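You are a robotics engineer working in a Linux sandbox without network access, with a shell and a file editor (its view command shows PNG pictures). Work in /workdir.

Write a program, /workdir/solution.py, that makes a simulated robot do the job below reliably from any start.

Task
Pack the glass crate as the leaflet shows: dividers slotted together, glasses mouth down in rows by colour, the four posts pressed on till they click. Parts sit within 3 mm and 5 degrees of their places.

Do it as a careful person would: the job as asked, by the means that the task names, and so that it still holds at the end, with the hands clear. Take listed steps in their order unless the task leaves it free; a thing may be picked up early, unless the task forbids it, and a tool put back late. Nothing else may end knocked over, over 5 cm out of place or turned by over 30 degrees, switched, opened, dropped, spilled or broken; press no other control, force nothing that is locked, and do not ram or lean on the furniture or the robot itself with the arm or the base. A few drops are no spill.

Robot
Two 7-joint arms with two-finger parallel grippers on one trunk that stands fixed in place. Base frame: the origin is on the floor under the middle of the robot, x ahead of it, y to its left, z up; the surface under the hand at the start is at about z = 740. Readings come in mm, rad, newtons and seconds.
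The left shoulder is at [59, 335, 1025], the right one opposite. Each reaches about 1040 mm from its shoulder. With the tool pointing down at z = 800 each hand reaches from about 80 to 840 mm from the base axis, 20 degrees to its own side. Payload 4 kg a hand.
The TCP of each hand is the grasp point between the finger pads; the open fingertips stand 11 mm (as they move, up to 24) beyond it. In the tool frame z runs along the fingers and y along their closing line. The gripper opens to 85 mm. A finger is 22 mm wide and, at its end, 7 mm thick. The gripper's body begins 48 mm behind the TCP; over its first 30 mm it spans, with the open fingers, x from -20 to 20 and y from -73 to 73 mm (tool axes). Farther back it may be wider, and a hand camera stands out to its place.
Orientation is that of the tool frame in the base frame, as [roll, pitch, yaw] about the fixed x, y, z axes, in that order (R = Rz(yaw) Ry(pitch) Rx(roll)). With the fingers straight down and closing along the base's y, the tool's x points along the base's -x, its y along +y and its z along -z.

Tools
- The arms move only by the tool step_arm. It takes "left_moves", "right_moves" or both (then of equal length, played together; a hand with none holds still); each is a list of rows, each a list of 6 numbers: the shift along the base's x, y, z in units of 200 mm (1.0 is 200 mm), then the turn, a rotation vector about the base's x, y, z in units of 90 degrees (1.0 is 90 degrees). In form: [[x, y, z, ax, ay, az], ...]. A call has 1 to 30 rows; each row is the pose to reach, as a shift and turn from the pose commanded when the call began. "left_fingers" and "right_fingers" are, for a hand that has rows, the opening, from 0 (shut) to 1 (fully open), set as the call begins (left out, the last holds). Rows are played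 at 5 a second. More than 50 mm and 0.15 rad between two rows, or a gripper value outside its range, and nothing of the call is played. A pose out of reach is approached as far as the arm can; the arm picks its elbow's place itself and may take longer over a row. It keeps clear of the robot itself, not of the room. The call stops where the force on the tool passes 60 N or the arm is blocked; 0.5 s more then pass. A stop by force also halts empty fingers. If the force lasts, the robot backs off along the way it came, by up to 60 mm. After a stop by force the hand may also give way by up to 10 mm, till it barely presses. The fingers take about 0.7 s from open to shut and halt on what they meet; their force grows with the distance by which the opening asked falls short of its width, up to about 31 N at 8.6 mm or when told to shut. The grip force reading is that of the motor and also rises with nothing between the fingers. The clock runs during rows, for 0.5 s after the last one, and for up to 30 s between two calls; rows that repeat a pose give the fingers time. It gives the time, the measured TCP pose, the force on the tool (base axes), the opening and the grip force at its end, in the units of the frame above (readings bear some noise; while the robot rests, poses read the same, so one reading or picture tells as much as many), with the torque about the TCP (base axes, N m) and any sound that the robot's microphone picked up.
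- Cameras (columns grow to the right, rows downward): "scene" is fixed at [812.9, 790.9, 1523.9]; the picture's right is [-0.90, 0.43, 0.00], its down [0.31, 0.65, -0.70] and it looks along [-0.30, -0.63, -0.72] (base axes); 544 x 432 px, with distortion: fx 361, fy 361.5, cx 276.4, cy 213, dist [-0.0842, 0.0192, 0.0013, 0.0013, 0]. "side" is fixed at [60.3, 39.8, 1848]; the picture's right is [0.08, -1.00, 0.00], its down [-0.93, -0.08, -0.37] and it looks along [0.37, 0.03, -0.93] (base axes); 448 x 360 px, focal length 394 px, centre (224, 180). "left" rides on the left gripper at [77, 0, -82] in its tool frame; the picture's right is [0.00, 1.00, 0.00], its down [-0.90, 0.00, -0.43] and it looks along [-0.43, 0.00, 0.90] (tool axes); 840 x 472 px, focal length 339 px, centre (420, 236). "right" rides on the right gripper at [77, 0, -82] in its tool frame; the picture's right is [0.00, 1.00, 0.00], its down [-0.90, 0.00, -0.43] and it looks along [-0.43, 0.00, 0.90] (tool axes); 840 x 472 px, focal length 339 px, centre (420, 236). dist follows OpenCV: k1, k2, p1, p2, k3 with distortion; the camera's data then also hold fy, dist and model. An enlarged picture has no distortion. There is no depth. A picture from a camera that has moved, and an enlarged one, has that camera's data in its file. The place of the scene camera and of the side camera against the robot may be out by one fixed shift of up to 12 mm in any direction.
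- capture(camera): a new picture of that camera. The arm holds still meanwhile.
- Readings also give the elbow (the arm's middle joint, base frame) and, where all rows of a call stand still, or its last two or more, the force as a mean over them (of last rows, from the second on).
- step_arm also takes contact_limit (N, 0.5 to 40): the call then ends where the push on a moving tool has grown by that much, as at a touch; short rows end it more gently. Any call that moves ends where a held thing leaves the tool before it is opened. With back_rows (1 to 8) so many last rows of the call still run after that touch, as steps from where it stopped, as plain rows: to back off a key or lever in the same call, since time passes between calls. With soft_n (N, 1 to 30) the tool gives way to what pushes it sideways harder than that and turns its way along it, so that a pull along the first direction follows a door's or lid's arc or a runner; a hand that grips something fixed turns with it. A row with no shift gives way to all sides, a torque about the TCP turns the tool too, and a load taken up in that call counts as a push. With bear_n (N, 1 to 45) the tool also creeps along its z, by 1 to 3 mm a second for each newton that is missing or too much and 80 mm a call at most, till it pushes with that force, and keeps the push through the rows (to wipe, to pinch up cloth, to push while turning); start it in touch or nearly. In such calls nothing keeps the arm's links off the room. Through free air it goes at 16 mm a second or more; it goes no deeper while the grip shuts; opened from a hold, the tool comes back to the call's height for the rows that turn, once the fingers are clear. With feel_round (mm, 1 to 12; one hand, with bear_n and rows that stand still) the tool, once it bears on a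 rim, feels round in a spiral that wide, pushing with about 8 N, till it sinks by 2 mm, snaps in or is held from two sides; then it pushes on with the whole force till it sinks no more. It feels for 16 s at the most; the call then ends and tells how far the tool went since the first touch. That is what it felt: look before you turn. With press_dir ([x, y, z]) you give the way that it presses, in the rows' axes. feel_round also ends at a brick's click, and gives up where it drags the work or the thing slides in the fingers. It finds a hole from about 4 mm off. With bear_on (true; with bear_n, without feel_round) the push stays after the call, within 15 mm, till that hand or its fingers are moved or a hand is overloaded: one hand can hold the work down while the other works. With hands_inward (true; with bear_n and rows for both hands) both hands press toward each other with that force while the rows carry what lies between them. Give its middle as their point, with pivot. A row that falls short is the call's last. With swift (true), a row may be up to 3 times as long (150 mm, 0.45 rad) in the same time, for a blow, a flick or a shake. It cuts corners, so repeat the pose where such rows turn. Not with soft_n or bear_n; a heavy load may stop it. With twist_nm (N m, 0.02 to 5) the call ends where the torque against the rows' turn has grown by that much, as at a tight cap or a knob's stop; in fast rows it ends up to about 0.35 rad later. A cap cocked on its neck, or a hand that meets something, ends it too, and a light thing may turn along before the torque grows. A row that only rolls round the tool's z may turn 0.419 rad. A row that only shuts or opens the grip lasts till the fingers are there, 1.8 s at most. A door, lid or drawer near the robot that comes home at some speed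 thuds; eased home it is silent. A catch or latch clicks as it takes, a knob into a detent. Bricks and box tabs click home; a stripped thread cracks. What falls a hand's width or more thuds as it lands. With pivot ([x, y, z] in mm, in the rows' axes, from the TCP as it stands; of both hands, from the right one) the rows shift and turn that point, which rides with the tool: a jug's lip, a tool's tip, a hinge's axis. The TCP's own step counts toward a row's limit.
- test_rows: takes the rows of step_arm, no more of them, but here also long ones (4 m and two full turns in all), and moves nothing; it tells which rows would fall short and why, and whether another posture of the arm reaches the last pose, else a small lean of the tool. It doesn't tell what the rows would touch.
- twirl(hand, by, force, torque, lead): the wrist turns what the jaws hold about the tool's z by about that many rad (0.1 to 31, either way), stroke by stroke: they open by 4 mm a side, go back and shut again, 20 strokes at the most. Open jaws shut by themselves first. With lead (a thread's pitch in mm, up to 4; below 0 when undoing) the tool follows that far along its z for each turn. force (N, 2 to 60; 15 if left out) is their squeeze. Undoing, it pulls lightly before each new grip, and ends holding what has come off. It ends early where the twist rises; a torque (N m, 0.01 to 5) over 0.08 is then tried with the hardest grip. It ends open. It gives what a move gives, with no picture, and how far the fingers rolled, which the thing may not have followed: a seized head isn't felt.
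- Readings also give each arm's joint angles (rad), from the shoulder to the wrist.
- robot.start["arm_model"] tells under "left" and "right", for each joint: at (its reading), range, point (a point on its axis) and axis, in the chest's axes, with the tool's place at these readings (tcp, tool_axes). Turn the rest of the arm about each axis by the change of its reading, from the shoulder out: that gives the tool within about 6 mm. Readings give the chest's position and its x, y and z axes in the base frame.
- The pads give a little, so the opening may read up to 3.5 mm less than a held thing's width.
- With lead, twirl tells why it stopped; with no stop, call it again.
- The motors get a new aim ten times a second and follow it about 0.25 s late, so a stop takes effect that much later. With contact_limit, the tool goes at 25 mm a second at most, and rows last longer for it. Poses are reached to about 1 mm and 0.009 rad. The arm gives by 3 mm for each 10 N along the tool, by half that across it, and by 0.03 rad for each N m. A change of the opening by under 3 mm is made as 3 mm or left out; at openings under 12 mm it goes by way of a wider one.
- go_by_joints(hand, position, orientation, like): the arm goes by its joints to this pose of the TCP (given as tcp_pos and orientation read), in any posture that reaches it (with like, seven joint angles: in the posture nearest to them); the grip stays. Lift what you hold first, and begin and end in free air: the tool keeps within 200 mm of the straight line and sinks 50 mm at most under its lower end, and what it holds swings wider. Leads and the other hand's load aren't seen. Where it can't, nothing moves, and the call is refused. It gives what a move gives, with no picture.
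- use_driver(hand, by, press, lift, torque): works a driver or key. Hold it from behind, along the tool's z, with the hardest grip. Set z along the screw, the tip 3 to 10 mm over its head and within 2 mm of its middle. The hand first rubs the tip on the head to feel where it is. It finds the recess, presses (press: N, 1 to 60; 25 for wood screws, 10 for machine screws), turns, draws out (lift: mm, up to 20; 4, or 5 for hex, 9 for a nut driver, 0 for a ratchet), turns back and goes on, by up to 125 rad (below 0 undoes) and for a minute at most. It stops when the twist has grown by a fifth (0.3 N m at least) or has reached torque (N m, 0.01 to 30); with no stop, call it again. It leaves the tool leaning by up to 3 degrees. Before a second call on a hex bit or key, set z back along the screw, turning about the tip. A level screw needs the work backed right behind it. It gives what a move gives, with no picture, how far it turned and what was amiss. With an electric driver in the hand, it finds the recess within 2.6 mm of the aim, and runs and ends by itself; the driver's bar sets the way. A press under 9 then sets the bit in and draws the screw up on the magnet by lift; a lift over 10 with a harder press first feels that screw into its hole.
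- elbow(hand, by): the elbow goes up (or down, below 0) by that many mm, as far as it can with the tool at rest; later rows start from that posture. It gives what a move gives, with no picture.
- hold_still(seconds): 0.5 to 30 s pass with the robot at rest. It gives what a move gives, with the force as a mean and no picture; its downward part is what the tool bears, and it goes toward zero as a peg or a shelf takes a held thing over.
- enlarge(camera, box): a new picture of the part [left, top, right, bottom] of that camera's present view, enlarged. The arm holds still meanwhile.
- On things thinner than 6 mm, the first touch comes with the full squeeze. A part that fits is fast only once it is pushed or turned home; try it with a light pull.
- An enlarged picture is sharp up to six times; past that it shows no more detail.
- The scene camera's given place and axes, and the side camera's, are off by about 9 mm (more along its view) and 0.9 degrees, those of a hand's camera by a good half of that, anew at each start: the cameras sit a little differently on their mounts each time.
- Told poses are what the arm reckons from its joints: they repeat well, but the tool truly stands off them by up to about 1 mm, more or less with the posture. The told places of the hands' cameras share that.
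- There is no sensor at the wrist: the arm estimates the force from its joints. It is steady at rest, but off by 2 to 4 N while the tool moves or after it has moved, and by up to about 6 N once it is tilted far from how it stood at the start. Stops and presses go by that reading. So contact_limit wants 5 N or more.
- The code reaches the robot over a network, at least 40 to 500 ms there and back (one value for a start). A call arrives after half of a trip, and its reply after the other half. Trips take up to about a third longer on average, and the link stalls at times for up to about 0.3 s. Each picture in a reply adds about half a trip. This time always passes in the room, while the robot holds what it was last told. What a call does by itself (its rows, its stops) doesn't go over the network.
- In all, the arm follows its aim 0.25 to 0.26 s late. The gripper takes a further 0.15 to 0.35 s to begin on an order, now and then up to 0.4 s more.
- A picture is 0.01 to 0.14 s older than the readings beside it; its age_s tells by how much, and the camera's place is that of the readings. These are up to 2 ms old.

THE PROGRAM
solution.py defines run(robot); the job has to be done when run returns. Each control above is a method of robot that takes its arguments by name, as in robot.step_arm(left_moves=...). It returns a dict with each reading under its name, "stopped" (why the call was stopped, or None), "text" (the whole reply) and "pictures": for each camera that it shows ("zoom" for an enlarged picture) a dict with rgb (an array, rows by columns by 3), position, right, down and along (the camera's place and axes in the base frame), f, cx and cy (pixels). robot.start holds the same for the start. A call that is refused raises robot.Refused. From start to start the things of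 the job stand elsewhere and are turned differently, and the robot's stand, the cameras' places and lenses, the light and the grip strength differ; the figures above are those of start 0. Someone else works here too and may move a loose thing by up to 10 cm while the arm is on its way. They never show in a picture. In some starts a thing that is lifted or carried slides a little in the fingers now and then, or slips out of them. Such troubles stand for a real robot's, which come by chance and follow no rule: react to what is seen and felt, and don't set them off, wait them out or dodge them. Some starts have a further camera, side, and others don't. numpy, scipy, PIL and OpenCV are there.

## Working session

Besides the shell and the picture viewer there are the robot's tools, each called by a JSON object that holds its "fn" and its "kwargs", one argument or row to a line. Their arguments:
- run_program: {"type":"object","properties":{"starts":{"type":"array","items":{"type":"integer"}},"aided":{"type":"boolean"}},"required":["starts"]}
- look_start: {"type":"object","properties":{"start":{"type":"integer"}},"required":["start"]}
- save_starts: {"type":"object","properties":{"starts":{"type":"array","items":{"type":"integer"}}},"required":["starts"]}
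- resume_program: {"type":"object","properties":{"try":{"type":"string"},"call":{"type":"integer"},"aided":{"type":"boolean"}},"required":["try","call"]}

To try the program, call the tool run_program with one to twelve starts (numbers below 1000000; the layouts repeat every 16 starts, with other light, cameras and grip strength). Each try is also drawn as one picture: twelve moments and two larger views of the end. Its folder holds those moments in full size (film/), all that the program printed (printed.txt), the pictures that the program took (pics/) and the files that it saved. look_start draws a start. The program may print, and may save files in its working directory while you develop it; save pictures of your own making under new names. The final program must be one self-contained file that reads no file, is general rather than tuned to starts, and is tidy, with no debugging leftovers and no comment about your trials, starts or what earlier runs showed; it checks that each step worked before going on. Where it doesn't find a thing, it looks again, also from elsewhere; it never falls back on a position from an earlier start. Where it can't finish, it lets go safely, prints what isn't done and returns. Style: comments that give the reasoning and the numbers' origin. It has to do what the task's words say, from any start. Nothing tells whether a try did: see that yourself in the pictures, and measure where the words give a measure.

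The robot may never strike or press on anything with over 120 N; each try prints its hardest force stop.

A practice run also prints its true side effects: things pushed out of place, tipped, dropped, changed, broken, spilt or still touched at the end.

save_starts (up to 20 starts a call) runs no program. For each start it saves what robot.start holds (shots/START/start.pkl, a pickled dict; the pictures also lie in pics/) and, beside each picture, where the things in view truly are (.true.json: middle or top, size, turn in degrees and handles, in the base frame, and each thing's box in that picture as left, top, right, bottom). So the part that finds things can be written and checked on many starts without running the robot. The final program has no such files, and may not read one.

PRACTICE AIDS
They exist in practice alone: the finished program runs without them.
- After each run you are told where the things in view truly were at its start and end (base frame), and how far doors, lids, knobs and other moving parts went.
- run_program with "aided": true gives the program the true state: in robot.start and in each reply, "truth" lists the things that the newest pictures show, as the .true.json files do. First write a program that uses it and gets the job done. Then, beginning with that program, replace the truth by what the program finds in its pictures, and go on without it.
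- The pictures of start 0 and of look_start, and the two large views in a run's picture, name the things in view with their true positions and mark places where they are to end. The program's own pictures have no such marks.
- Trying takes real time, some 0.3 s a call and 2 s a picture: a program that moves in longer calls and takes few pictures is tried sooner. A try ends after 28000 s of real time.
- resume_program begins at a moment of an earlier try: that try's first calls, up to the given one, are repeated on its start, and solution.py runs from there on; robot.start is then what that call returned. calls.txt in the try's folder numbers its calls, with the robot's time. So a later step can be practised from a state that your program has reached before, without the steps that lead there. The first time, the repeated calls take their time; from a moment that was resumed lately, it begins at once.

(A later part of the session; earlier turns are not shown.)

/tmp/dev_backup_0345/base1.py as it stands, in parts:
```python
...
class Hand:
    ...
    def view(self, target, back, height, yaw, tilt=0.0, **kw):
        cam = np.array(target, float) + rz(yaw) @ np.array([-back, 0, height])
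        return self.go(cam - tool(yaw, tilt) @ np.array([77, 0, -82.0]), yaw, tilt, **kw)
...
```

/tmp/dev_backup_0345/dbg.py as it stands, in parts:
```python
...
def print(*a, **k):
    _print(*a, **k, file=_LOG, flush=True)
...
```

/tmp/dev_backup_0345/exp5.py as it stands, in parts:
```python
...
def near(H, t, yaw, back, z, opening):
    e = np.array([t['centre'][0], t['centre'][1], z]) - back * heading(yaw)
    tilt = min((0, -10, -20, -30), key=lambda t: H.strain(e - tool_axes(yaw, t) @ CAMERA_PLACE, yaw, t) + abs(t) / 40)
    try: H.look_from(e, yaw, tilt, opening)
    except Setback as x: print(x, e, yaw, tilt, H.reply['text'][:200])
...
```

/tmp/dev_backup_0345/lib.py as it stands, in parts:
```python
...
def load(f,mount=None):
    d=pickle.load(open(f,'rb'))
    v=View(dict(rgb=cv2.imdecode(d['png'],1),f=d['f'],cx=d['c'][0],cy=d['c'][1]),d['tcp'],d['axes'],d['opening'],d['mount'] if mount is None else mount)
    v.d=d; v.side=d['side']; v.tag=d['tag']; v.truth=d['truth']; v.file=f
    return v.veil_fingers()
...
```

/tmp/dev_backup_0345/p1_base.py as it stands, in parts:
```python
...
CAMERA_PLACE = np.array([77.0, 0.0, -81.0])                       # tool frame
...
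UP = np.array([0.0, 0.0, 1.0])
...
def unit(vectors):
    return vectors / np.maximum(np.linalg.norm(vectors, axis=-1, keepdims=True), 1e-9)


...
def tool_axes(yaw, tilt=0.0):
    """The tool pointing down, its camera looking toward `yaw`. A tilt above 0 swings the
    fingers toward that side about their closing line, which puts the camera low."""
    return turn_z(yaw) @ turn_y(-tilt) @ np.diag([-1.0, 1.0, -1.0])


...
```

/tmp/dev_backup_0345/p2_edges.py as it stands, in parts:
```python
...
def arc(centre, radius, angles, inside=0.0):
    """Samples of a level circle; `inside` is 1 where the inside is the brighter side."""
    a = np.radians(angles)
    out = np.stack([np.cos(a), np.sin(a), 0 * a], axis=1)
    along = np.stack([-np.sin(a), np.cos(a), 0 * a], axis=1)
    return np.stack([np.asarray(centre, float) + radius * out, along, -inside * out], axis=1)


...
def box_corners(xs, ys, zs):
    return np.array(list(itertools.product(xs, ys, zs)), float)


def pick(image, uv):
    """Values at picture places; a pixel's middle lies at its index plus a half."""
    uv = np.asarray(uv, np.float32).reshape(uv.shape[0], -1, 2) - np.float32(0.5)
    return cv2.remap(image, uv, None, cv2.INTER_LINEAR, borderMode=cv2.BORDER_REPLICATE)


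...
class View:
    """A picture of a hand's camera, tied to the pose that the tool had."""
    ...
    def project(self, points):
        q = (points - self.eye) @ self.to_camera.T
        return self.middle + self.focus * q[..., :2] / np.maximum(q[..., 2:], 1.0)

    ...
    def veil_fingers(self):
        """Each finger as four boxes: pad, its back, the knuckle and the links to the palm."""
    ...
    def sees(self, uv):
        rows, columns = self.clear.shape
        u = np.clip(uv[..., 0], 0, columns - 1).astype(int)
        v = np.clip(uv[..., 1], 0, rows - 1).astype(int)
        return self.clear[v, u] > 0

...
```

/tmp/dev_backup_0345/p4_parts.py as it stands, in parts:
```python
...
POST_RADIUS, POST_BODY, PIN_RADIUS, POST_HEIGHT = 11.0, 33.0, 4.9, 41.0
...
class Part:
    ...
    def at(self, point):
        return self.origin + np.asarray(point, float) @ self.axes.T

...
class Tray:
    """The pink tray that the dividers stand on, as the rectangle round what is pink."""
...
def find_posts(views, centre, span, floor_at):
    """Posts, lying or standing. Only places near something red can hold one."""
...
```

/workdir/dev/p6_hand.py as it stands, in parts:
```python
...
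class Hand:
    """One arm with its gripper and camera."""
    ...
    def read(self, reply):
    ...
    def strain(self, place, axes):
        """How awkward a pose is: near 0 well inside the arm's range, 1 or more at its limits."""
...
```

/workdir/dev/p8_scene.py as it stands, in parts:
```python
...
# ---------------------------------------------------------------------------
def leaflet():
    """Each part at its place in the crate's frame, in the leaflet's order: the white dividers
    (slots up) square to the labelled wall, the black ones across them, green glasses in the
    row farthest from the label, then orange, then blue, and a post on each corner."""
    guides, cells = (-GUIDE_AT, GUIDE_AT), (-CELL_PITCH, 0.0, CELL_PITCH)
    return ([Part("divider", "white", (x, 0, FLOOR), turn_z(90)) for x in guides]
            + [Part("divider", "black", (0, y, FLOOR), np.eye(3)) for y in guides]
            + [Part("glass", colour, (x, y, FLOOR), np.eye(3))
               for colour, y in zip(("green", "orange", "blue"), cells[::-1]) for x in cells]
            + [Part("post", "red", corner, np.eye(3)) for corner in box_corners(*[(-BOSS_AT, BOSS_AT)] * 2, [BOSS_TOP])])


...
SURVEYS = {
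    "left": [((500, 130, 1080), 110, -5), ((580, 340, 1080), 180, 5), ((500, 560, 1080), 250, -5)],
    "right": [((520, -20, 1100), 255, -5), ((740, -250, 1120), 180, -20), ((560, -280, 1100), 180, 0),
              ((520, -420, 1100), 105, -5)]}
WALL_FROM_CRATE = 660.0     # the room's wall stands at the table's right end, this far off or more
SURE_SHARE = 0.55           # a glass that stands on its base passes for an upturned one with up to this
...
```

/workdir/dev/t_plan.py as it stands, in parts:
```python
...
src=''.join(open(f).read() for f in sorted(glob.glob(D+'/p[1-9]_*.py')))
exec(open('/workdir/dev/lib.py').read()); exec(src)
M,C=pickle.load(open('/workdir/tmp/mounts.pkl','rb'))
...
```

```bash
cd /workdir; cat > tmp/b.py <<'E'
import glob,re,numpy as np
out=[];near=[]
for r in sorted(glob.glob('/workdir/runs/017_*')+glob.glob('/workdir/runs/02[1-3]_*')):
    prev=None;pt=0
    for l in open(r+'/joints.txt'):
        t=float(l.split()[0]); side=l.split()[1]
        A=[np.array(x.split(),float) for x in re.findall(r'\[([^\]]*)\]',l)]
        if side=='right':
            if prev is not None:
                rows=max((t-pt-0.9)/0.2,1)
                d=prev[2][1]-A[2][1]
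                if rows>3.5 and d>60: out.append((d/rows,d,rows,A[1][3],prev[1][3],A[2][1],r[-11:],t,prev[0],A[0]))
            prev=A
            if A[2][1]<-560: near.append((A[2][1],r[-11:],t))
        pt=t
out.sort(key=lambda o:-o[0])
for o in out[:22]: print('%.0f/row d %.0f rows %.0f q4 %.2f<-%.2f ey %.0f'%o[:6],*o[6:])
print(len(out)); print(sorted(near)[:25])
for lo,hi in ((0,1.6),(1.6,1.9),(1.9,2.05),(2.05,2.15),(2.15,3)):
    s=[o[0] for o in out if lo<=o[3]<hi]; print(lo,hi,len(s),np.max(s or [0]).round(),np.percentile(s or [0],90).round())
E
python3 tmp/b.py
```

```text
25/row d 383 rows 16 q4 2.23<-1.82 ey -623 017_start44 587.5 [324.9  -9.1 900.3] [ 275.7 -327.9  899.9]
23/row d 384 rows 17 q4 2.24<-1.83 ey -621 023_start92 841.2 [325.3  -8.5 900.2] [ 275.4 -326.   899.7]
23/row d 388 rows 17 q4 2.24<-1.84 ey -626 021_start60 692.9 [322.5  -9.2 900.6] [ 273.8 -326.3  899.5]
23/row d 304 rows 13 q4 1.85<-1.75 ey -478 023_start76 507.9 [388.6 -62.8 900.1] [ 459.5 -402.1  900.1]
22/row d 303 rows 13 q4 2.12<-1.27 ey -440 023_start74 452.4 [418.7 109.8 899.9] [ 352.8 -295.7  900. ]
22/row d 291 rows 13 q4 2.12<-1.28 ey -432 021_start58 556.1 [418.4 109.9 899.9] [ 352.7 -296.8  899.9]
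22/row d 317 rows 15 q4 2.14<-1.25 ey -472 022_start69 509.1 [416.5 114.4 899.8] [ 341.8 -274.3  899.9]
21/row d 318 rows 15 q4 2.23<-1.99 ey -604 022_start65 798.5 [ 348.5 -105.1  899.5] [ 265.9 -388.3  900.4]
20/row d 357 rows 17 q4 2.24<-1.81 ey -634 023_start76 587.6 [325.4  -8.4 900.9] [ 293.9 -282.6  900.1]
19/row d 243 rows 12 q4 1.89<-1.03 ey -392 022_start87 585.9 [610.9 143.5 899.8] [ 484.9 -255.8  900.5]
18/row d 277 rows 15 q4 1.92<-1.15 ey -399 023_start75 305.5 [557.3 168.2 900. ] [ 472.9 -315.6  900.3]
18/row d 202 rows 11 q4 1.74<-1.00 ey -349 017_start45 42.5 [530.7  71.7 899.8] [ 479.1 -350.8  950.2]
18/row d 191 rows 10 q4 1.74<-1.11 ey -346 017_start52 40.6 [497.2  77.6 900. ] [ 479.6 -350.9  950.2]
18/row d 217 rows 12 q4 1.74<-1.02 ey -349 023_start75 40.7 [490.7 110.4 900.7] [ 479.3 -350.5  949.4]
18/row d 199 rows 11 q4 1.74<-1.02 ey -348 021_start61 39.1 [527.   70.5 900.2] [ 480.2 -350.   950.1]
18/row d 208 rows 12 q4 1.74<-1.27 ey -357 023_start74 38.1 [416.5 105.2 900.7] [ 480.2 -350.1  949.7]
18/row d 144 rows 8 q4 1.54<-1.16 ey -284 021_start61 401.4 [472.   89.8 900.4] [ 531.8 -163.7  899.7]
18/row d 195 rows 11 q4 1.74<-1.21 ey -344 017_start50 417.2 [474.   74.5 900.3] [ 480.4 -350.4  949.9]
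18/row d 202 rows 12 q4 1.92<-1.03 ey -306 017_start53 455.1 [411.1 176.9 899.8] [ 391.  -126.8  899.7]
17/row d 201 rows 12 q4 1.73<-1.28 ey -352 021_start58 38.1 [414.7 105.7 900.4] [ 480.  -350.2  949. ]
17/row d 200 rows 12 q4 1.73<-1.00 ey -349 023_start77 44.2 [529.3  71.1 900.5] [ 480.4 -350.3  950.5]
17/row d 191 rows 11 q4 1.74<-1.02 ey -346 017_start50 42.9 [534.5  62.3 899.7] [ 480.  -350.1  950.3]
479
[(np.float64(-633.9), '023_start76', 587.6), (np.float64(-626.1), '021_start60', 692.9), (np.float64(-623.0), '017_start44', 587.5), (np.float64(-621.1), '023_start92', 841.2), (np.float64(-604.2), '022_start65', 798.5), (np.float64(-604.0), '023_start76', 589.6), (np.float64(-583.0), '017_start49', 532.6), (np.float64(-582.2), '017_start49', 534.5), (np.float64(-574.9), '023_start81', 469.7), (np.float64(-574.9), '023_start81', 471.9), (np.float64(-571.0), '017_start49', 536.2), (np.float64(-562.1), '023_start81', 473.6)]
0 1.6 120 18.0 14.0
1.6 1.9 218 23.0 16.0
1.9 2.05 59 18.0 15.0
2.05 2.15 34 22.0 16.0
2.15 3 48 25.0 17.0
```

```bash
cd /workdir; sed -n 10,36p runs/023_start77/log.txt | cut -c1-170; echo; sed -n 40,66p runs/023_start84/log.txt | cut -c1-170; grep -c "divider didn't go in" runs/017*/log.txt runs/02[123]*/log.txt | grep -v ":0"
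```

```text
   found white divider [497. 419. 766.] lean 0 x [ 0.11  0.99 -0.  ] 0.8
outlook divider [450. 350.] 4 missing []
chose white divider [497. 419. 766.] left pack it yaw -96 lean 0 w 4+20 cost 0.58 [14.  0. 21.] t 76.9
   refind [-0.39  0.09 -0.46] 0.51
   gripped 4.0 [ 0.27  0.17 -0.03] [-0.6 -0.9  2. ]
   place yaw 75 cost 0.25
   held [-1.1  -0.03 14.55] tilt 1.0 0.94 w 4.0
   crate [ 0.1   0.08  0.06 -0.12] 0.79
   aimed [ 0.07 -0.06 45.14]
   lowered [ 0.17  0.04 19.44] [-0.9  0.2  3.5]
The white divider didn't go in.
Setback: the white divider wouldn't go in.
   laid [394.24 110.87 758.  ] [0.47 0.06 9.81] [-1.   1.   2.1]
lines 281
   found white divider [551. 413. 767.] lean 0 x [0.11 0.99 0.  ] 0.91
   found black divider [606. 407. 766.] lean 0 x [ 0.11  0.99 -0.  ] 0.9
   found black divider [660. 402. 766.] lean 0 x [0.11 0.99 0.  ] 0.84
outlook divider [450. 350.] 3 missing ['white']
lines 67
   doubting white divider [390. 113. 759.] lean 17 0.97
lines 285
   found white divider [392. 123. 758.] lean 18 x [ 0.26  0.97 -0.01] 0.72
chose white divider [551. 413. 767.] left pack it yaw -96 lean 0 w 4+20 cost 0.59 [14.  0. 21.] t 188.7
   refind [-0.76 -0.12 -0.56] 0.57
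   gripped 4.0 [ 0.35 -0.1   0.15] [0.4 0.  1.2]
   place yaw 75 cost 0.25
   held [ 0.03 -0.2   0.7 ] tilt -0.6 0.97 w 4.0

   crate [-0.24 -0.07  0.09 -0.05] 0.93
   check [ 1.26 -0.29  0.58] 0.4 deg 0.94
chose black divider [681. 363. 765.] left pack it yaw -97 lean 0 w 4+20 cost 0.82 [14.  0. 21.] t 197.3
   refind [ 0.01 -0.24  0.04] 1.0
   gripped 4.0 [ 0.08 -0.12  0.34] [-0.5  0.2  0.4]
   place yaw 184 cost 0.44
   held [-0.93 -0.26  0.05] tilt 0.6 0.92 w 4.0
   crate [ 0.35 -0.1  -0.07  0.05] 0.7
   aimed [-0.17 -0.32 44.88]
   lowered [ 0.13 -0.52 33.08] [-0.2 -0.8  0.5]
The black divider didn't go in.
Setback: the black divider wouldn't go in.
   laid [517.08 381.87 765.45] [0.11 1.03 5.96] [-1.7 -0.2  1. ]
   found black divider [517. 383. 766.] lean 0 x [0.12 0.99 0.  ] 0.95
outlook divider [450. 350.] 1 missing []
chose black divider [517. 383. 766.] left pack it yaw -97 lean 0 w 4+20 cost 0.81 [14.  0. 21.] t 272.1
   refind [ 0.03 -0.18 -0.43] 0.97
   gripped 4.0 [-0.45 -0.71 -0.31] [-0.9  2.2  0.1]
   place yaw 184 cost 0.30
   held [ 0.08 -0.02 -0.33] tilt 0.8 1.0 w 4.0
   crate [-0.26  0.19  0.06  0.01] 0.7
   aimed [-0.72  0.24 44.96]
   lowered [ 0.28 -0.06  0.06] [-1.9  0.8  0.4]
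   crate [-0.01 -0.25 -0.02  0.12] 0.95
   check [ 1.31 -0.2   0.09] 0.2 deg 0.77
   found green glass [ 762. -250.  773.] lean 0 z [-0. -0.  1.] 0.82
   found green glass [ 611. -388.  773.] lean 0 z [-0. -0.  1.] 0.79
runs/023_start77/log.txt:1
runs/023_start84/log.txt:1
```

```bash
cd /workdir; sed -n 125,196p dev/p2_edges.py; cat dev/p3_crate.py | sed -n 1,40p
```

```text
        across = uv[:, None] + normal[:, None] * offsets[:, None]
        along = normal[:, None, ::-1] * [1.0, -1.0]
        profile = sum(pick(self.channel(channel), across + k * along) for k in (-1.5, 0, 1.5)) / 3
        strength = edge_strength(profile[:, 2:] - profile[:, :-2], signed[:, None])
        before, here, after = strength[:, :-2], strength[:, 1:-1], strength[:, 2:]
        offsets = offsets[2:-2]
        merit = here * (here > before) * (here >= after) * np.exp(-(offsets / reach) ** 2)
        n, best = np.arange(len(uv)), merit.argmax(axis=1)
        a, b, c = before[n, best], here[n, best], after[n, best]
        offset = offsets[best] + 0.5 * np.clip(0.5 * (a - c) / np.minimum(a - 2 * b + c, -1e-6), -1, 1)
        seen = self.sees(uv) & edges[:, 1].any(axis=1)
        return uv + normal * offset[:, None], normal, seen & (merit[n, best] > 0.9), seen

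    def score_shifts(self, edges, channel, shifts, blur=1.0):
        """How well the picture bears out these edges (0 to 1) when moved by each shift."""
        key = (channel, blur)
        if key not in self.channels:
            image = cv2.GaussianBlur(self.channel(channel), (0, 0), blur)
            self.channels[key] = [cv2.Sobel(image, -1, *d, scale=blur / 8) for d in ((1, 0), (0, 1))]
        dx, dy = self.channels[key]
        edges = edges[edges[:, 1].any(axis=1)]
        _, normal, signed = self.normals(edges)
        normal = normal.astype(np.float32)
        scores = []
        for part in np.array_split(shifts, len(shifts) // 4000 + 1):
            uv = self.project(edges[None, :, 0] + part[:, None])
            rise = edge_strength(pick(dx, uv) * normal[:, :1] + pick(dy, uv) * normal[:, 1:], signed)
            # Strong edges saturate, so that many weak ones beat a few strong; what is
            # out of sight counts like a faint edge.
            scores.append(np.where(self.sees(uv), rise / (rise + 1.5), 0.2).mean(axis=1))
        return np.concatenate(scores)


def grid(*spans):
    """All combinations of (half range, step) for each axis."""
    steps = [np.arange(-(half // step), half // step + 1) * step for half, step in spans]
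    return np.stack(np.meshgrid(*steps, indexing="ij"), axis=-1).reshape(-1, len(spans)).astype(float)


def fit_edges(views, model, guess, spread, channel="lab", reaches=(4, 3, 2, 2)):
    """Adjusts the numbers of model(numbers, view) until its edges lie on the pictures' edges.

    `spread` is how far each number may be off the guess. Returns the numbers and the
    share of the visible samples that lie within a pixel of an edge."""
    x, guess = np.array(guess, float), np.array(guess, float)
    prior = 1.0 / np.square(spread)
    share = 0.0
    for reach in reaches:
        misses, slopes, visible = [], [], 0
        for view in views:
            found, normal, good, seen = view.find_edges(model(x, view), channel, reach)

            def miss(numbers):
                points = model(numbers, view)[:, 0]
                return ((view.project(points) - found) * normal).sum(axis=1)[good]

            nudged = np.array([miss(x + 0.01 * e) for e in np.eye(len(x))]).T
            misses.append(miss(x))
            slopes.append((nudged - misses[-1][:, None]) / 0.01)
            visible += seen.sum()
        misses, slopes = np.concatenate(misses), np.concatenate(slopes)
        step = np.zeros(len(x))
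        for scale in np.geomspace(reach, reach / 4, 6):       # Cauchy weights, drawn ever tighter
            weight = 1.0 / (1.0 + ((misses + slopes @ step) / scale) ** 2)
            weighted = slopes.T * weight
            step = np.linalg.solve(weighted @ slopes + np.diag(prior),
                                   prior * (guess - x) - weighted @ misses)
        x += step
        share = (np.abs(misses + slopes @ step) < 1.0).sum() / max(visible, 0.25 * len(found))
    return x, share


# ---------------------------------------------------------------------------
# The crate, and setting the hand cameras right by it and by the fingers
#
# A crate's pose is (x, y, yaw, z of its foot). In its own frame the label is on
# the wall at -y. Its measures were taken from close pictures.
# ---------------------------------------------------------------------------
WALL_INNER, WALL_OUTER, WALL_TOP = 95.1, 103.6, 46.3
BOSS_AT, BOSS_RADIUS, BOSS_TOP, PEG_TOP = 105.8, 12.0, 46.4, 57.0
FLOOR, GUIDE_AT, CELL_PITCH = 6.7, 32.0, 64.0


def crate_shape():
    """The rim, the guide ribs beside each divider, and the corner bosses with their pegs."""
    corner = np.array([BOSS_AT, BOSS_AT, 0.0])
    side = [line((-88, y, WALL_TOP), (88, y, WALL_TOP), 30) for y in (WALL_INNER, WALL_OUTER)]
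    side += [arc(corner + BOSS_TOP * UP, BOSS_RADIUS, np.linspace(-60, 150, 18)),
             arc(corner + PEG_TOP * UP, 3.3, np.arange(0, 360, 60))]
    for x in (-GUIDE_AT - 5.4, -GUIDE_AT + 5.4, GUIDE_AT - 5.4, GUIDE_AT + 5.4):
        side.append(line((x, WALL_INNER - 3.5, WALL_TOP), (x, WALL_INNER - 1.0, WALL_TOP), 3))
    return np.concatenate([placed(np.concatenate(side), turn_z(a), 0.0) for a in (0, 90, 180, 270)])


CRATE_EDGES = crate_shape()


def in_crate(crate, point):
    """A point of the crate's frame, in the base frame."""
    return np.asarray(point, float) @ turn_z(crate[2]).T + [crate[0], crate[1], crate[3]]


def crate_edges(crate, view=None):
    return placed(CRATE_EDGES, turn_z(crate[2]), [crate[0], crate[1], crate[3]])


def plan_points(centre, yaw, half, step, z):
    """A square of level points about `centre`, indexed along the turned x, then y."""
    a, b = np.meshgrid(*(np.arange(-half, half + s / 2, s) for s in np.broadcast_to(step, 2)), indexing="ij")
    return np.stack([a, b, 0 * a], axis=-1) @ turn_z(yaw).T + [centre[0], centre[1], z]
```

```bash
cd /workdir; cat > tmp/c.py <<'E'
exec(open('/workdir/dev/lib.py').read())
# coverage of the surveys
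exec(open('/workdir/dev/p8_scene.py').read().split('def leaflet')[0]) 
import re
src=open('/workdir/dev/p8_scene.py').read()
exec(src[src.index('AREA ='):src.index('WALL_FROM_CRATE')])
if sys.argv[1:]: exec(sys.argv[1])
def mk(eye,yaw,tilt,op=85):
    axes=tool_axes(yaw,tilt); tcp=np.array(eye,float)-axes@CAMERA_PLACE
    return View(dict(rgb=np.zeros((472,840,3),np.uint8),f=339,cx=420,cy=236),tcp,axes,op,np.zeros(6)).veil_fingers()
for side,ys,z in (('left',range(700,50,-40),755),('right',range(0,-620,-40),800)):
    V=[mk(*s) for s in SURVEYS[side]]
    print(side,' y:',*['%4d'%y for y in ys])
    for x in range(900,179,-40):
        row=[]
        for y in ys:
            P=np.array([x,y,z])+box_corners((-18,18),(-18,18),[0])
            row.append(sum(v.sees(v.project(P)).all() for v in V))
        print('%8d'%x,*['%4d'%r for r in row])
E
python3 tmp/c.py; python3 - <<'E'
import glob,json,numpy as np
P={}
for f in glob.glob('/workdir/shots/*/pics/*.true.json'):
    for t in json.load(open(f))['things']: P.setdefault(t['name'].split()[-1],set()).add(tuple(t['centre'][:2]))
for k,v in P.items(): v=np.array(list(v)); print(k,len(v),v.min(0),v.max(0))
E
```

```text
left  y:  700  660  620  580  540  500  460  420  380  340  300  260  220  180  140  100   60
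     900    0    0    0    0    0    0    0    0    0    0    0    0    0    0    0    0    0
     860    0    0    0    0    0    0    0    0    0    0    0    0    0    0    0    0    0
     820    0    0    0    0    1    2    2    2    2    2    2    2    2    1    1    0    0
     780    0    0    0    0    0    2    2    2    2    2    2    2    2    2    0    0    0
     740    0    0    0    0    0    2    2    2    2    2    2    2    2    1    0    0    0
     700    0    0    0    0    1    1    2    2    2    2    2    2    2    1    0    0    0
     660    0    0    0    0    1    1    1    2    2    2    2    2    1    1    1    0    0
     620    0    0    0    0    1    1    1    1    1    2    1    1    1    1    1    0    0
     580    0    0    1    2    2    2    2    2    2    2    2    2    2    2    2    2    1
     540    0    1    1    2    2    2    2    2    2    3    2    2    2    2    2    2    1
     500    1    1    2    3    3    3    3    3    3    3    3    3    3    3    3    3    1
     460    1    1    2    2    3    3    3    3    3    3    3    3    3    3    3    2    2
     420    1    1    2    2    3    3    3    3    3    3    3    3    3    3    3    2    2
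     380    1    2    2    2    3    3    3    3    3    3    3    3    3    3    2    2    2
     340    1    2    2    2    2    3    3    3    3    3    3    3    3    3    2    2    2
     300    1    2    2    1    1    2    3    2    2    2    2    2    3    2    1    1    2
     260    2    2    1    1    1    2    3    2    1    1    2    2    3    1    1    1    1
     220    2    2    1    1    1    1    3    1    1    1    1    2    3    1    1    1    1
     180    0    1    1    1    1    1    2    1    1    1    1    2    3    1    1    1    1
right  y:    0  -40  -80 -120 -160 -200 -240 -280 -320 -360 -400 -440 -480 -520 -560 -600
     900    0    0    0    0    0    0    0    0    0    0    0    0    0    0    0    0
     860    1    1    2    2    1    1    1    1    2    2    1    1    1    1    1    1
     820    1    1    3    3    3    3    3    3    3    3    1    1    1    1    1    1
     780    1    2    2    3    3    3    3    3    3    2    2    1    1    1    1    1
     740    1    2    2    3    3    3    3    3    3    2    2    1    1    1    1    1
     700    1    2    2    2    3    3    3    3    2    2    2    1    1    1    1    1
     660    1    2    1    1    2    2    2    2    2    1    1    1    1    1    1    1
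     620    2    1    1    1    2    2    2    2    2    1    1    1    1    1    1    1
     580    3    2    2    2    3    3    3    3    3    2    2    3    1    1    1    0
     540    2    3    3    3    4    4    4    4    4    4    3    2    1    1    1    0
     500    2    3    3    4    4    4    4    4    4    4    3    2    1    1    1    1
     460    2    3    3    3    3    3    3    3    3    3    3    2    2    1    1    1
     420    2    3    3    3    3    3    3    3    3    3    3    2    2    1    1    1
     380    2    2    3    3    3    3    3    3    3    3    2    2    2    1    1    1
     340    2    2    2    2    1    1    1    2    3    3    1    1    1    2    1    1
     300    2    1    2    2    0    1    1    1    3    3    1    1    1    1    1    1
     260    1    1    2    1    0    1    1    1    2    3    1    1    1    1    0    0
     220    1    1    1    1    2    1    1    2    2    2    2    1    1    0    0    0
     180    1    1    1    1    2    1    1    2    2    2    2    1    0    0    0    0
crate 16 [ 388. -106.] [613. 114.]
divider 64 [359. 225.] [715. 475.]
glass 143 [ 258. -469.] [863. -84.]
post 32 [223. 271.] [493. 575.]
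```

```bash
cd /workdir; cat > tmp/b.py <<'E'
exec(open('/workdir/tmp/c.py').read().split('for side,ys')[0])
exec(open('/workdir/dev/p6_hand.py').read())
class R: start=pickle.load(open('/workdir/shots/3/start.pkl','rb'))
for side,xs,ys,z in (('left',range(200,601,20),range(100,641,20),755),('right',range(220,881,20),range(-540,-39,20),800)):
    h=Hand(R,side); h.wall=-600 if side=='right' else -1e4
    P=box_corners(xs,ys,[z])[:,None]+box_corners((-18,18),(-18,18),[0])
    def cov(s):
        v=mk(*s); d=v.eye-P[:,0]
        return v.sees(v.project(P)).all(axis=1)*(np.hypot(d[:,0],d[:,1])<d[:,2]*1.15)
    C=[]
    sg=1 if side=='left' else -1
    for x,y,yaw,tilt in itertools.product(range(320,801,40),range(140,541,40),range(60,301,15),(-20,-10,0)):
        if side=='left' and x>580: continue
        s=((x,sg*y,1080 if side=='left' else 1100),yaw,tilt); a=tool_axes(yaw,tilt)
        st=h.strain(np.array(s[0])-a@CAMERA_PLACE,a)
        if st<0.35: C.append((s,cov(s),st))
    n=sum(cov(s) for s in SURVEYS[side])
    f=lambda n: np.mean(np.array([-3,0,1,1.3,1.35,1.35,1.35,1.35])[n])
    print(side,len(C),[np.mean(n==k).round(2) for k in range(3)])
    for k in range(2):
        b=max(C,key=lambda c:f(n+c[1])-0.05*c[2]); n=n+b[1]; print('  ',b[0],round(b[2],2),[np.mean(n==k).round(2) for k in range(3)])
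E
python3 tmp/b.py
```

```text
left 3609 [np.float64(0.04), np.float64(0.3), np.float64(0.41)]
   ((400, 340, 1080), 135, -10) 0.2 [np.float64(0.01), np.float64(0.07), np.float64(0.47)]
   ((440, 340, 1080), 180, -20) 0.07 [np.float64(0.0), np.float64(0.01), np.float64(0.24)]
right 4007 [np.float64(0.03), np.float64(0.42), np.float64(0.33)]
   ((560, -460, 1100), 90, -10) 0.23 [np.float64(0.02), np.float64(0.17), np.float64(0.38)]
   ((520, -180, 1100), 270, -20) 0.23 [np.float64(0.0), np.float64(0.07), np.float64(0.36)]
```

```bash
cd /workdir; sed -i "s/('right',range(220,881,20),range(-540,-39,20),800)/('right',list(range(220,421,10))+list(range(440,881,30)),range(-520,-59,20),800)/" tmp/b.py; python3 tmp/b.py | tail -3; python3 tmp/c.py "SURVEYS['left']+=[((400,340,1080),135,-10)]; SURVEYS['right']+=[((400,-300,1100),180,-10),((640,-420,1100),105,-10)]"
```

```text
right 4007 [np.float64(0.04), np.float64(0.44), np.float64(0.32)]
   ((440, -300, 1100), 225, -10) 0.18 [np.float64(0.0), np.float64(0.17), np.float64(0.46)]
   ((520, -380, 1100), 90, -20) 0.25 [np.float64(0.0), np.float64(0.08), np.float64(0.3)]
left  y:  700  660  620  580  540  500  460  420  380  340  300  260  220  180  140  100   60
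     900    0    0    0    0    0    0    0    0    0    0    0    0    0    0    0    0    0
     860    0    0    0    0    0    0    0    0    0    0    0    0    0    0    0    0    0
     820    0    0    0    0    1    2    2    2    2    2    2    2    2    1    1    0    0
     780    0    0    0    0    0    2    2    2    2    2    2    2    2    2    0    0    0
     740    0    0    0    0    0    2    2    2    2    2    2    2    2    1    0    0    0
     700    0    0    0    0    1    1    2    2    2    2    2    2    2    1    0    0    0
     660    0    0    0    1    2    2    1    2    2    2    2    2    1    1    1    0    0
     620    0    1    1    1    2    2    2    1    1    2    1    1    1    1    1    0    0
     580    1    1    2    3    3    3    3    3    2    2    2    2    2    2    2    2    1
     540    1    2    2    3    3    3    3    3    3    3    2    2    2    2    2    2    1
     500    2    2    3    4    4    4    4    4    4    4    3    3    3    3    3    3    1
     460    2    2    3    3    4    4    4    4    4    4    4    3    3    3    3    2    2
     420    1    1    2    2    4    4    4    4    4    4    4    4    3    3    3    2    2
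     380    1    2    2    2    3    4    4    4    4    4    4    4    4    3    2    2    2
     340    1    2    2    2    3    4    4    4    4    4    4    4    4    4    2    2    2
     300    1    2    2    2    2    3    4    3    3    3    3    3    4    3    2    1    2
     260    3    3    2    2    2    3    4    3    2    2    3    3    4    2    2    2    1
     220    2    3    2    2    2    2    4    2    2    2    2    3    4    2    2    2    2
     180    0    1    2    2    2    2    3    2    1    1    2    3    4    2    2    2    1
right  y:    0  -40  -80 -120 -160 -200 -240 -280 -320 -360 -400 -440 -480 -520 -560 -600
     900    0    0    0    0    1    1    1    1    1    1    1    0    0    0    0    0
     860    1    1    2    2    2    2    2    2    3    3    2    2    1    1    1    1
     820    1    1    3    3    3    4    4    4    4    4    2    2    1    1    1    1
     780    1    2    2    3    3    3    3    4    4    3    3    2    1    1    1    1
     740    1    2    2    3    3    3    3    4    4    3    3    2    1    1    1    1
     700    1    2    3    2    3    3    3    4    3    3    3    2    2    1    1    1
     660    1    2    2    2    3    3    3    3    3    2    2    2    2    1    1    1
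     620    2    1    1    2    3    3    3    3    3    2    2    2    2    1    1    1
     580    3    2    2    3    4    4    4    4    4    3    3    4    2    1    1    0
     540    2    3    3    4    5    5    5    5    5    5    4    3    2    2    1    0
     500    2    3    3    5    5    5    5    4    4    5    4    3    2    2    1    1
     460    3    4    4    4    5    4    4    4    4    5    5    4    4    3    2    2
     420    3    4    4    4    4    4    4    4    4    5    5    4    4    3    3    2
     380    3    3    4    4    4    4    4    4    5    5    4    4    4    3    3    2
     340    3    3    3    3    2    2    2    3    5    5    3    3    3    4    2    2
     300    3    2    3    3    1    2    2    2    5    5    3    3    2    2    2    2
     260    2    2    3    1    0    2    2    2    4    5    3    1    1    2    1    1
     220    2    2    1    1    2    1    2    3    4    3    2    1    1    0    1    1
     180    1    1    1    1    2    1    2    3    3    3    2    1    0    0    0    0
```

```bash
cd /workdir; cat > tmp/b.py <<'E'
exec(open('/workdir/dev/lib.py').read())
def ratio(view,post):
    facing=unit(view.eye-post.middle)@post.axes[:,2]
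    end=POST_BODY*(facing>0)*UP
    mid,rim=(post.at(arc(end,r,np.arange(0,360,30))[:,0]) for r in (2.5,9.0))
    if not view.sees(view.project(mid)).all(): return None
    f=lambda p: pick(view.rgb[...,0].astype(np.float32),view.project(p))[:,0]
    return facing, np.median(f(mid))/np.median(f(rim)), np.min(f(mid))/np.median(f(rim))
D=[]
for r in sorted(glob.glob('/workdir/runs/02[23]_*')):
    F=sorted(glob.glob(r+'/w*survey*')); V=[load(f) for f in F]; V=[v for v in V if v.side=='left'][:3]
    tray=Tray(V,(450,350),330)
    for p in find_posts(V,(450,350),330,tray.floor_at):
        R=[x for x in (ratio(v,p) for v in V) if x]
        D.append((r[-8:],p.middle,p.lean,p.share,R))
pickle.dump(D,open('/workdir/tmp/bore.pkl','wb'))
import matplotlib
E
timeout 570 python3 tmp/b.py 2>&1 | tail -1; python3 - <<'E'
import pickle,numpy as np
D=pickle.load(open('/workdir/tmp/bore.pkl','rb'))
A=np.array([x for d in D for x in d[4]])
for lo in np.arange(-1,1,0.1):
    s=A[(A[:,0]>=lo)&(A[:,0]<lo+0.1)]
    if len(s): print('%.1f'%lo,len(s),np.sort(s[:,1]).round(2)[[0,1%len(s),2%len(s),len(s)//2,-3%len(s),-2%len(s),-1]])
print(len(D))
for d in D:
    if any((f<-0.3 and r>0.75) or (f>0.3 and r<0.75) for f,r,_ in d[4]): print(d[0],d[1].round(),round(d[2]),round(d[3],2),np.round(d[4],2).tolist())
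E
```

```text
ModuleNotFoundError: No module named 'matplotlib'
-0.8 1 [0.45 0.45 0.45 0.45 0.45 0.45 0.45]
-0.7 16 [0.2  0.26 0.26 0.49 0.78 1.13 1.24]
-0.6 16 [0.22 0.24 0.38 0.58 0.78 1.13 1.32]
-0.5 10 [0.35 0.36 0.43 0.59 0.79 0.84 0.98]
-0.4 15 [0.37 0.44 0.44 0.73 0.9  0.94 1.03]
-0.3 20 [0.43 0.48 0.65 0.86 1.01 1.04 1.05]
-0.2 20 [0.64 0.66 0.69 1.02 1.08 1.08 1.14]
-0.1 18 [0.94 0.94 0.97 1.02 1.09 1.09 1.09]
-0.0 5 [0.98 1.05 1.07 1.07 1.07 1.11 1.16]
0.1 13 [0.94 0.95 0.96 1.03 1.11 1.11 1.14]
0.2 17 [0.87 0.99 1.   1.04 1.18 1.19 1.34]
0.3 14 [0.95 1.04 1.08 1.15 1.33 1.35 1.39]
0.4 23 [0.77 0.91 0.94 1.1  1.35 1.39 1.42]
0.5 16 [0.88 0.89 0.92 1.28 1.52 1.6  1.77]
0.6 13 [0.6  0.69 0.91 1.13 1.4  1.52 1.59]
0.7 20 [0.49 0.59 0.69 1.05 1.33 2.2  2.22]
0.8 6 [0.87 1.02 1.03 1.05 1.05 1.06 1.08]
0.9 4 [0.98 0.99 1.18 1.18 0.99 1.18 1.21]
87
_start64 [277. 246. 751.] 90 0.84 [[0.26, 1.0, 0.86], [-0.24, 1.0, 0.97], [-0.64, 0.78, 0.63]]
_start64 [374. 360. 759.] 90 0.9 [[0.5, 1.27, 1.1], [-0.04, 1.0, 0.94], [-0.56, 0.78, 0.62]]
_start64 [320. 343. 759.] 90 0.94 [[0.56, 1.41, 1.25], [0.09, 1.05, 1.03], [-0.46, 0.84, 0.66]]
_start67 [410. 445. 759.] 90 0.91 [[0.06, 1.16, 1.01], [-0.32, 0.76, 0.43], [-0.36, 0.63, 0.49]]
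_start68 [450. 420. 764.] 0 1.0 [[0.73, 0.59, 0.51], [0.9, 0.98, 0.63], [0.9, 1.21, 1.06]]
_start69 [331. 447. 764.] 0 0.99 [[0.66, 0.69, 0.51], [0.76, 1.02, 0.71], [0.84, 1.03, 0.99]]
_start69 [352. 393. 759.] 90 0.94 [[0.55, 1.77, 1.69], [0.05, 1.11, 1.03], [-0.48, 0.79, 0.63]]
_start69 [311. 296. 759.] 90 0.97 [[-0.48, 0.59, 0.38], [-0.63, 0.75, 0.55], [-0.4, 1.03, 0.94]]
_start71 [451. 333. 759.] 90 0.94 [[0.49, 1.33, 1.11], [0.24, 1.04, 0.92], [-0.35, 0.76, 0.58]]
_start78 [290. 128. 751.] 90 0.64 [[-0.55, 1.13, 0.83], [-0.64, 1.13, 1.05]]
_start87 [450. 333. 759.] 90 0.94 [[0.49, 1.39, 0.94], [0.2, 1.02, 0.97], [-0.37, 0.9, 0.66]]
start110 [290. 128. 751.] 90 0.68 [[-0.53, 1.32, 0.94], [-0.64, 1.24, 1.04]]
_start72 [384. 144. 751.] 90 0.99 [[0.13, 0.96, 0.89], [-0.31, 0.94, 0.86], [-0.68, 0.61, 0.42]]
_start72 [513. 243. 759.] 90 0.93 [[0.21, 0.99, 0.83], [-0.32, 0.73, 0.62], [-0.36, 0.75, 0.48]]
_start74 [350. 449. 764.] 0 0.95 [[0.65, 0.6, 0.44], [0.77, 1.01, 0.61], [0.86, 1.08, 1.0]]
_start75 [382. 396. 765.] 0 0.9 [[0.74, 0.69, 0.56], [0.84, 1.02, 0.83], [0.85, 1.06, 1.0]]
_start77 [369. 520. 751.] 90 0.89 [[-0.67, 0.34, 0.22], [-0.31, 0.83, 0.58], [0.17, 1.11, 0.98]]
_start79 [390. 307. 759.] 90 0.86 [[0.53, 1.52, 1.34], [0.08, 0.98, 0.89], [-0.49, 0.98, 0.76]]
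_start84 [451. 420. 764.] 0 0.97 [[0.73, 0.49, 0.43], [0.9, 0.99, 0.65], [0.9, 1.18, 1.06]]
```

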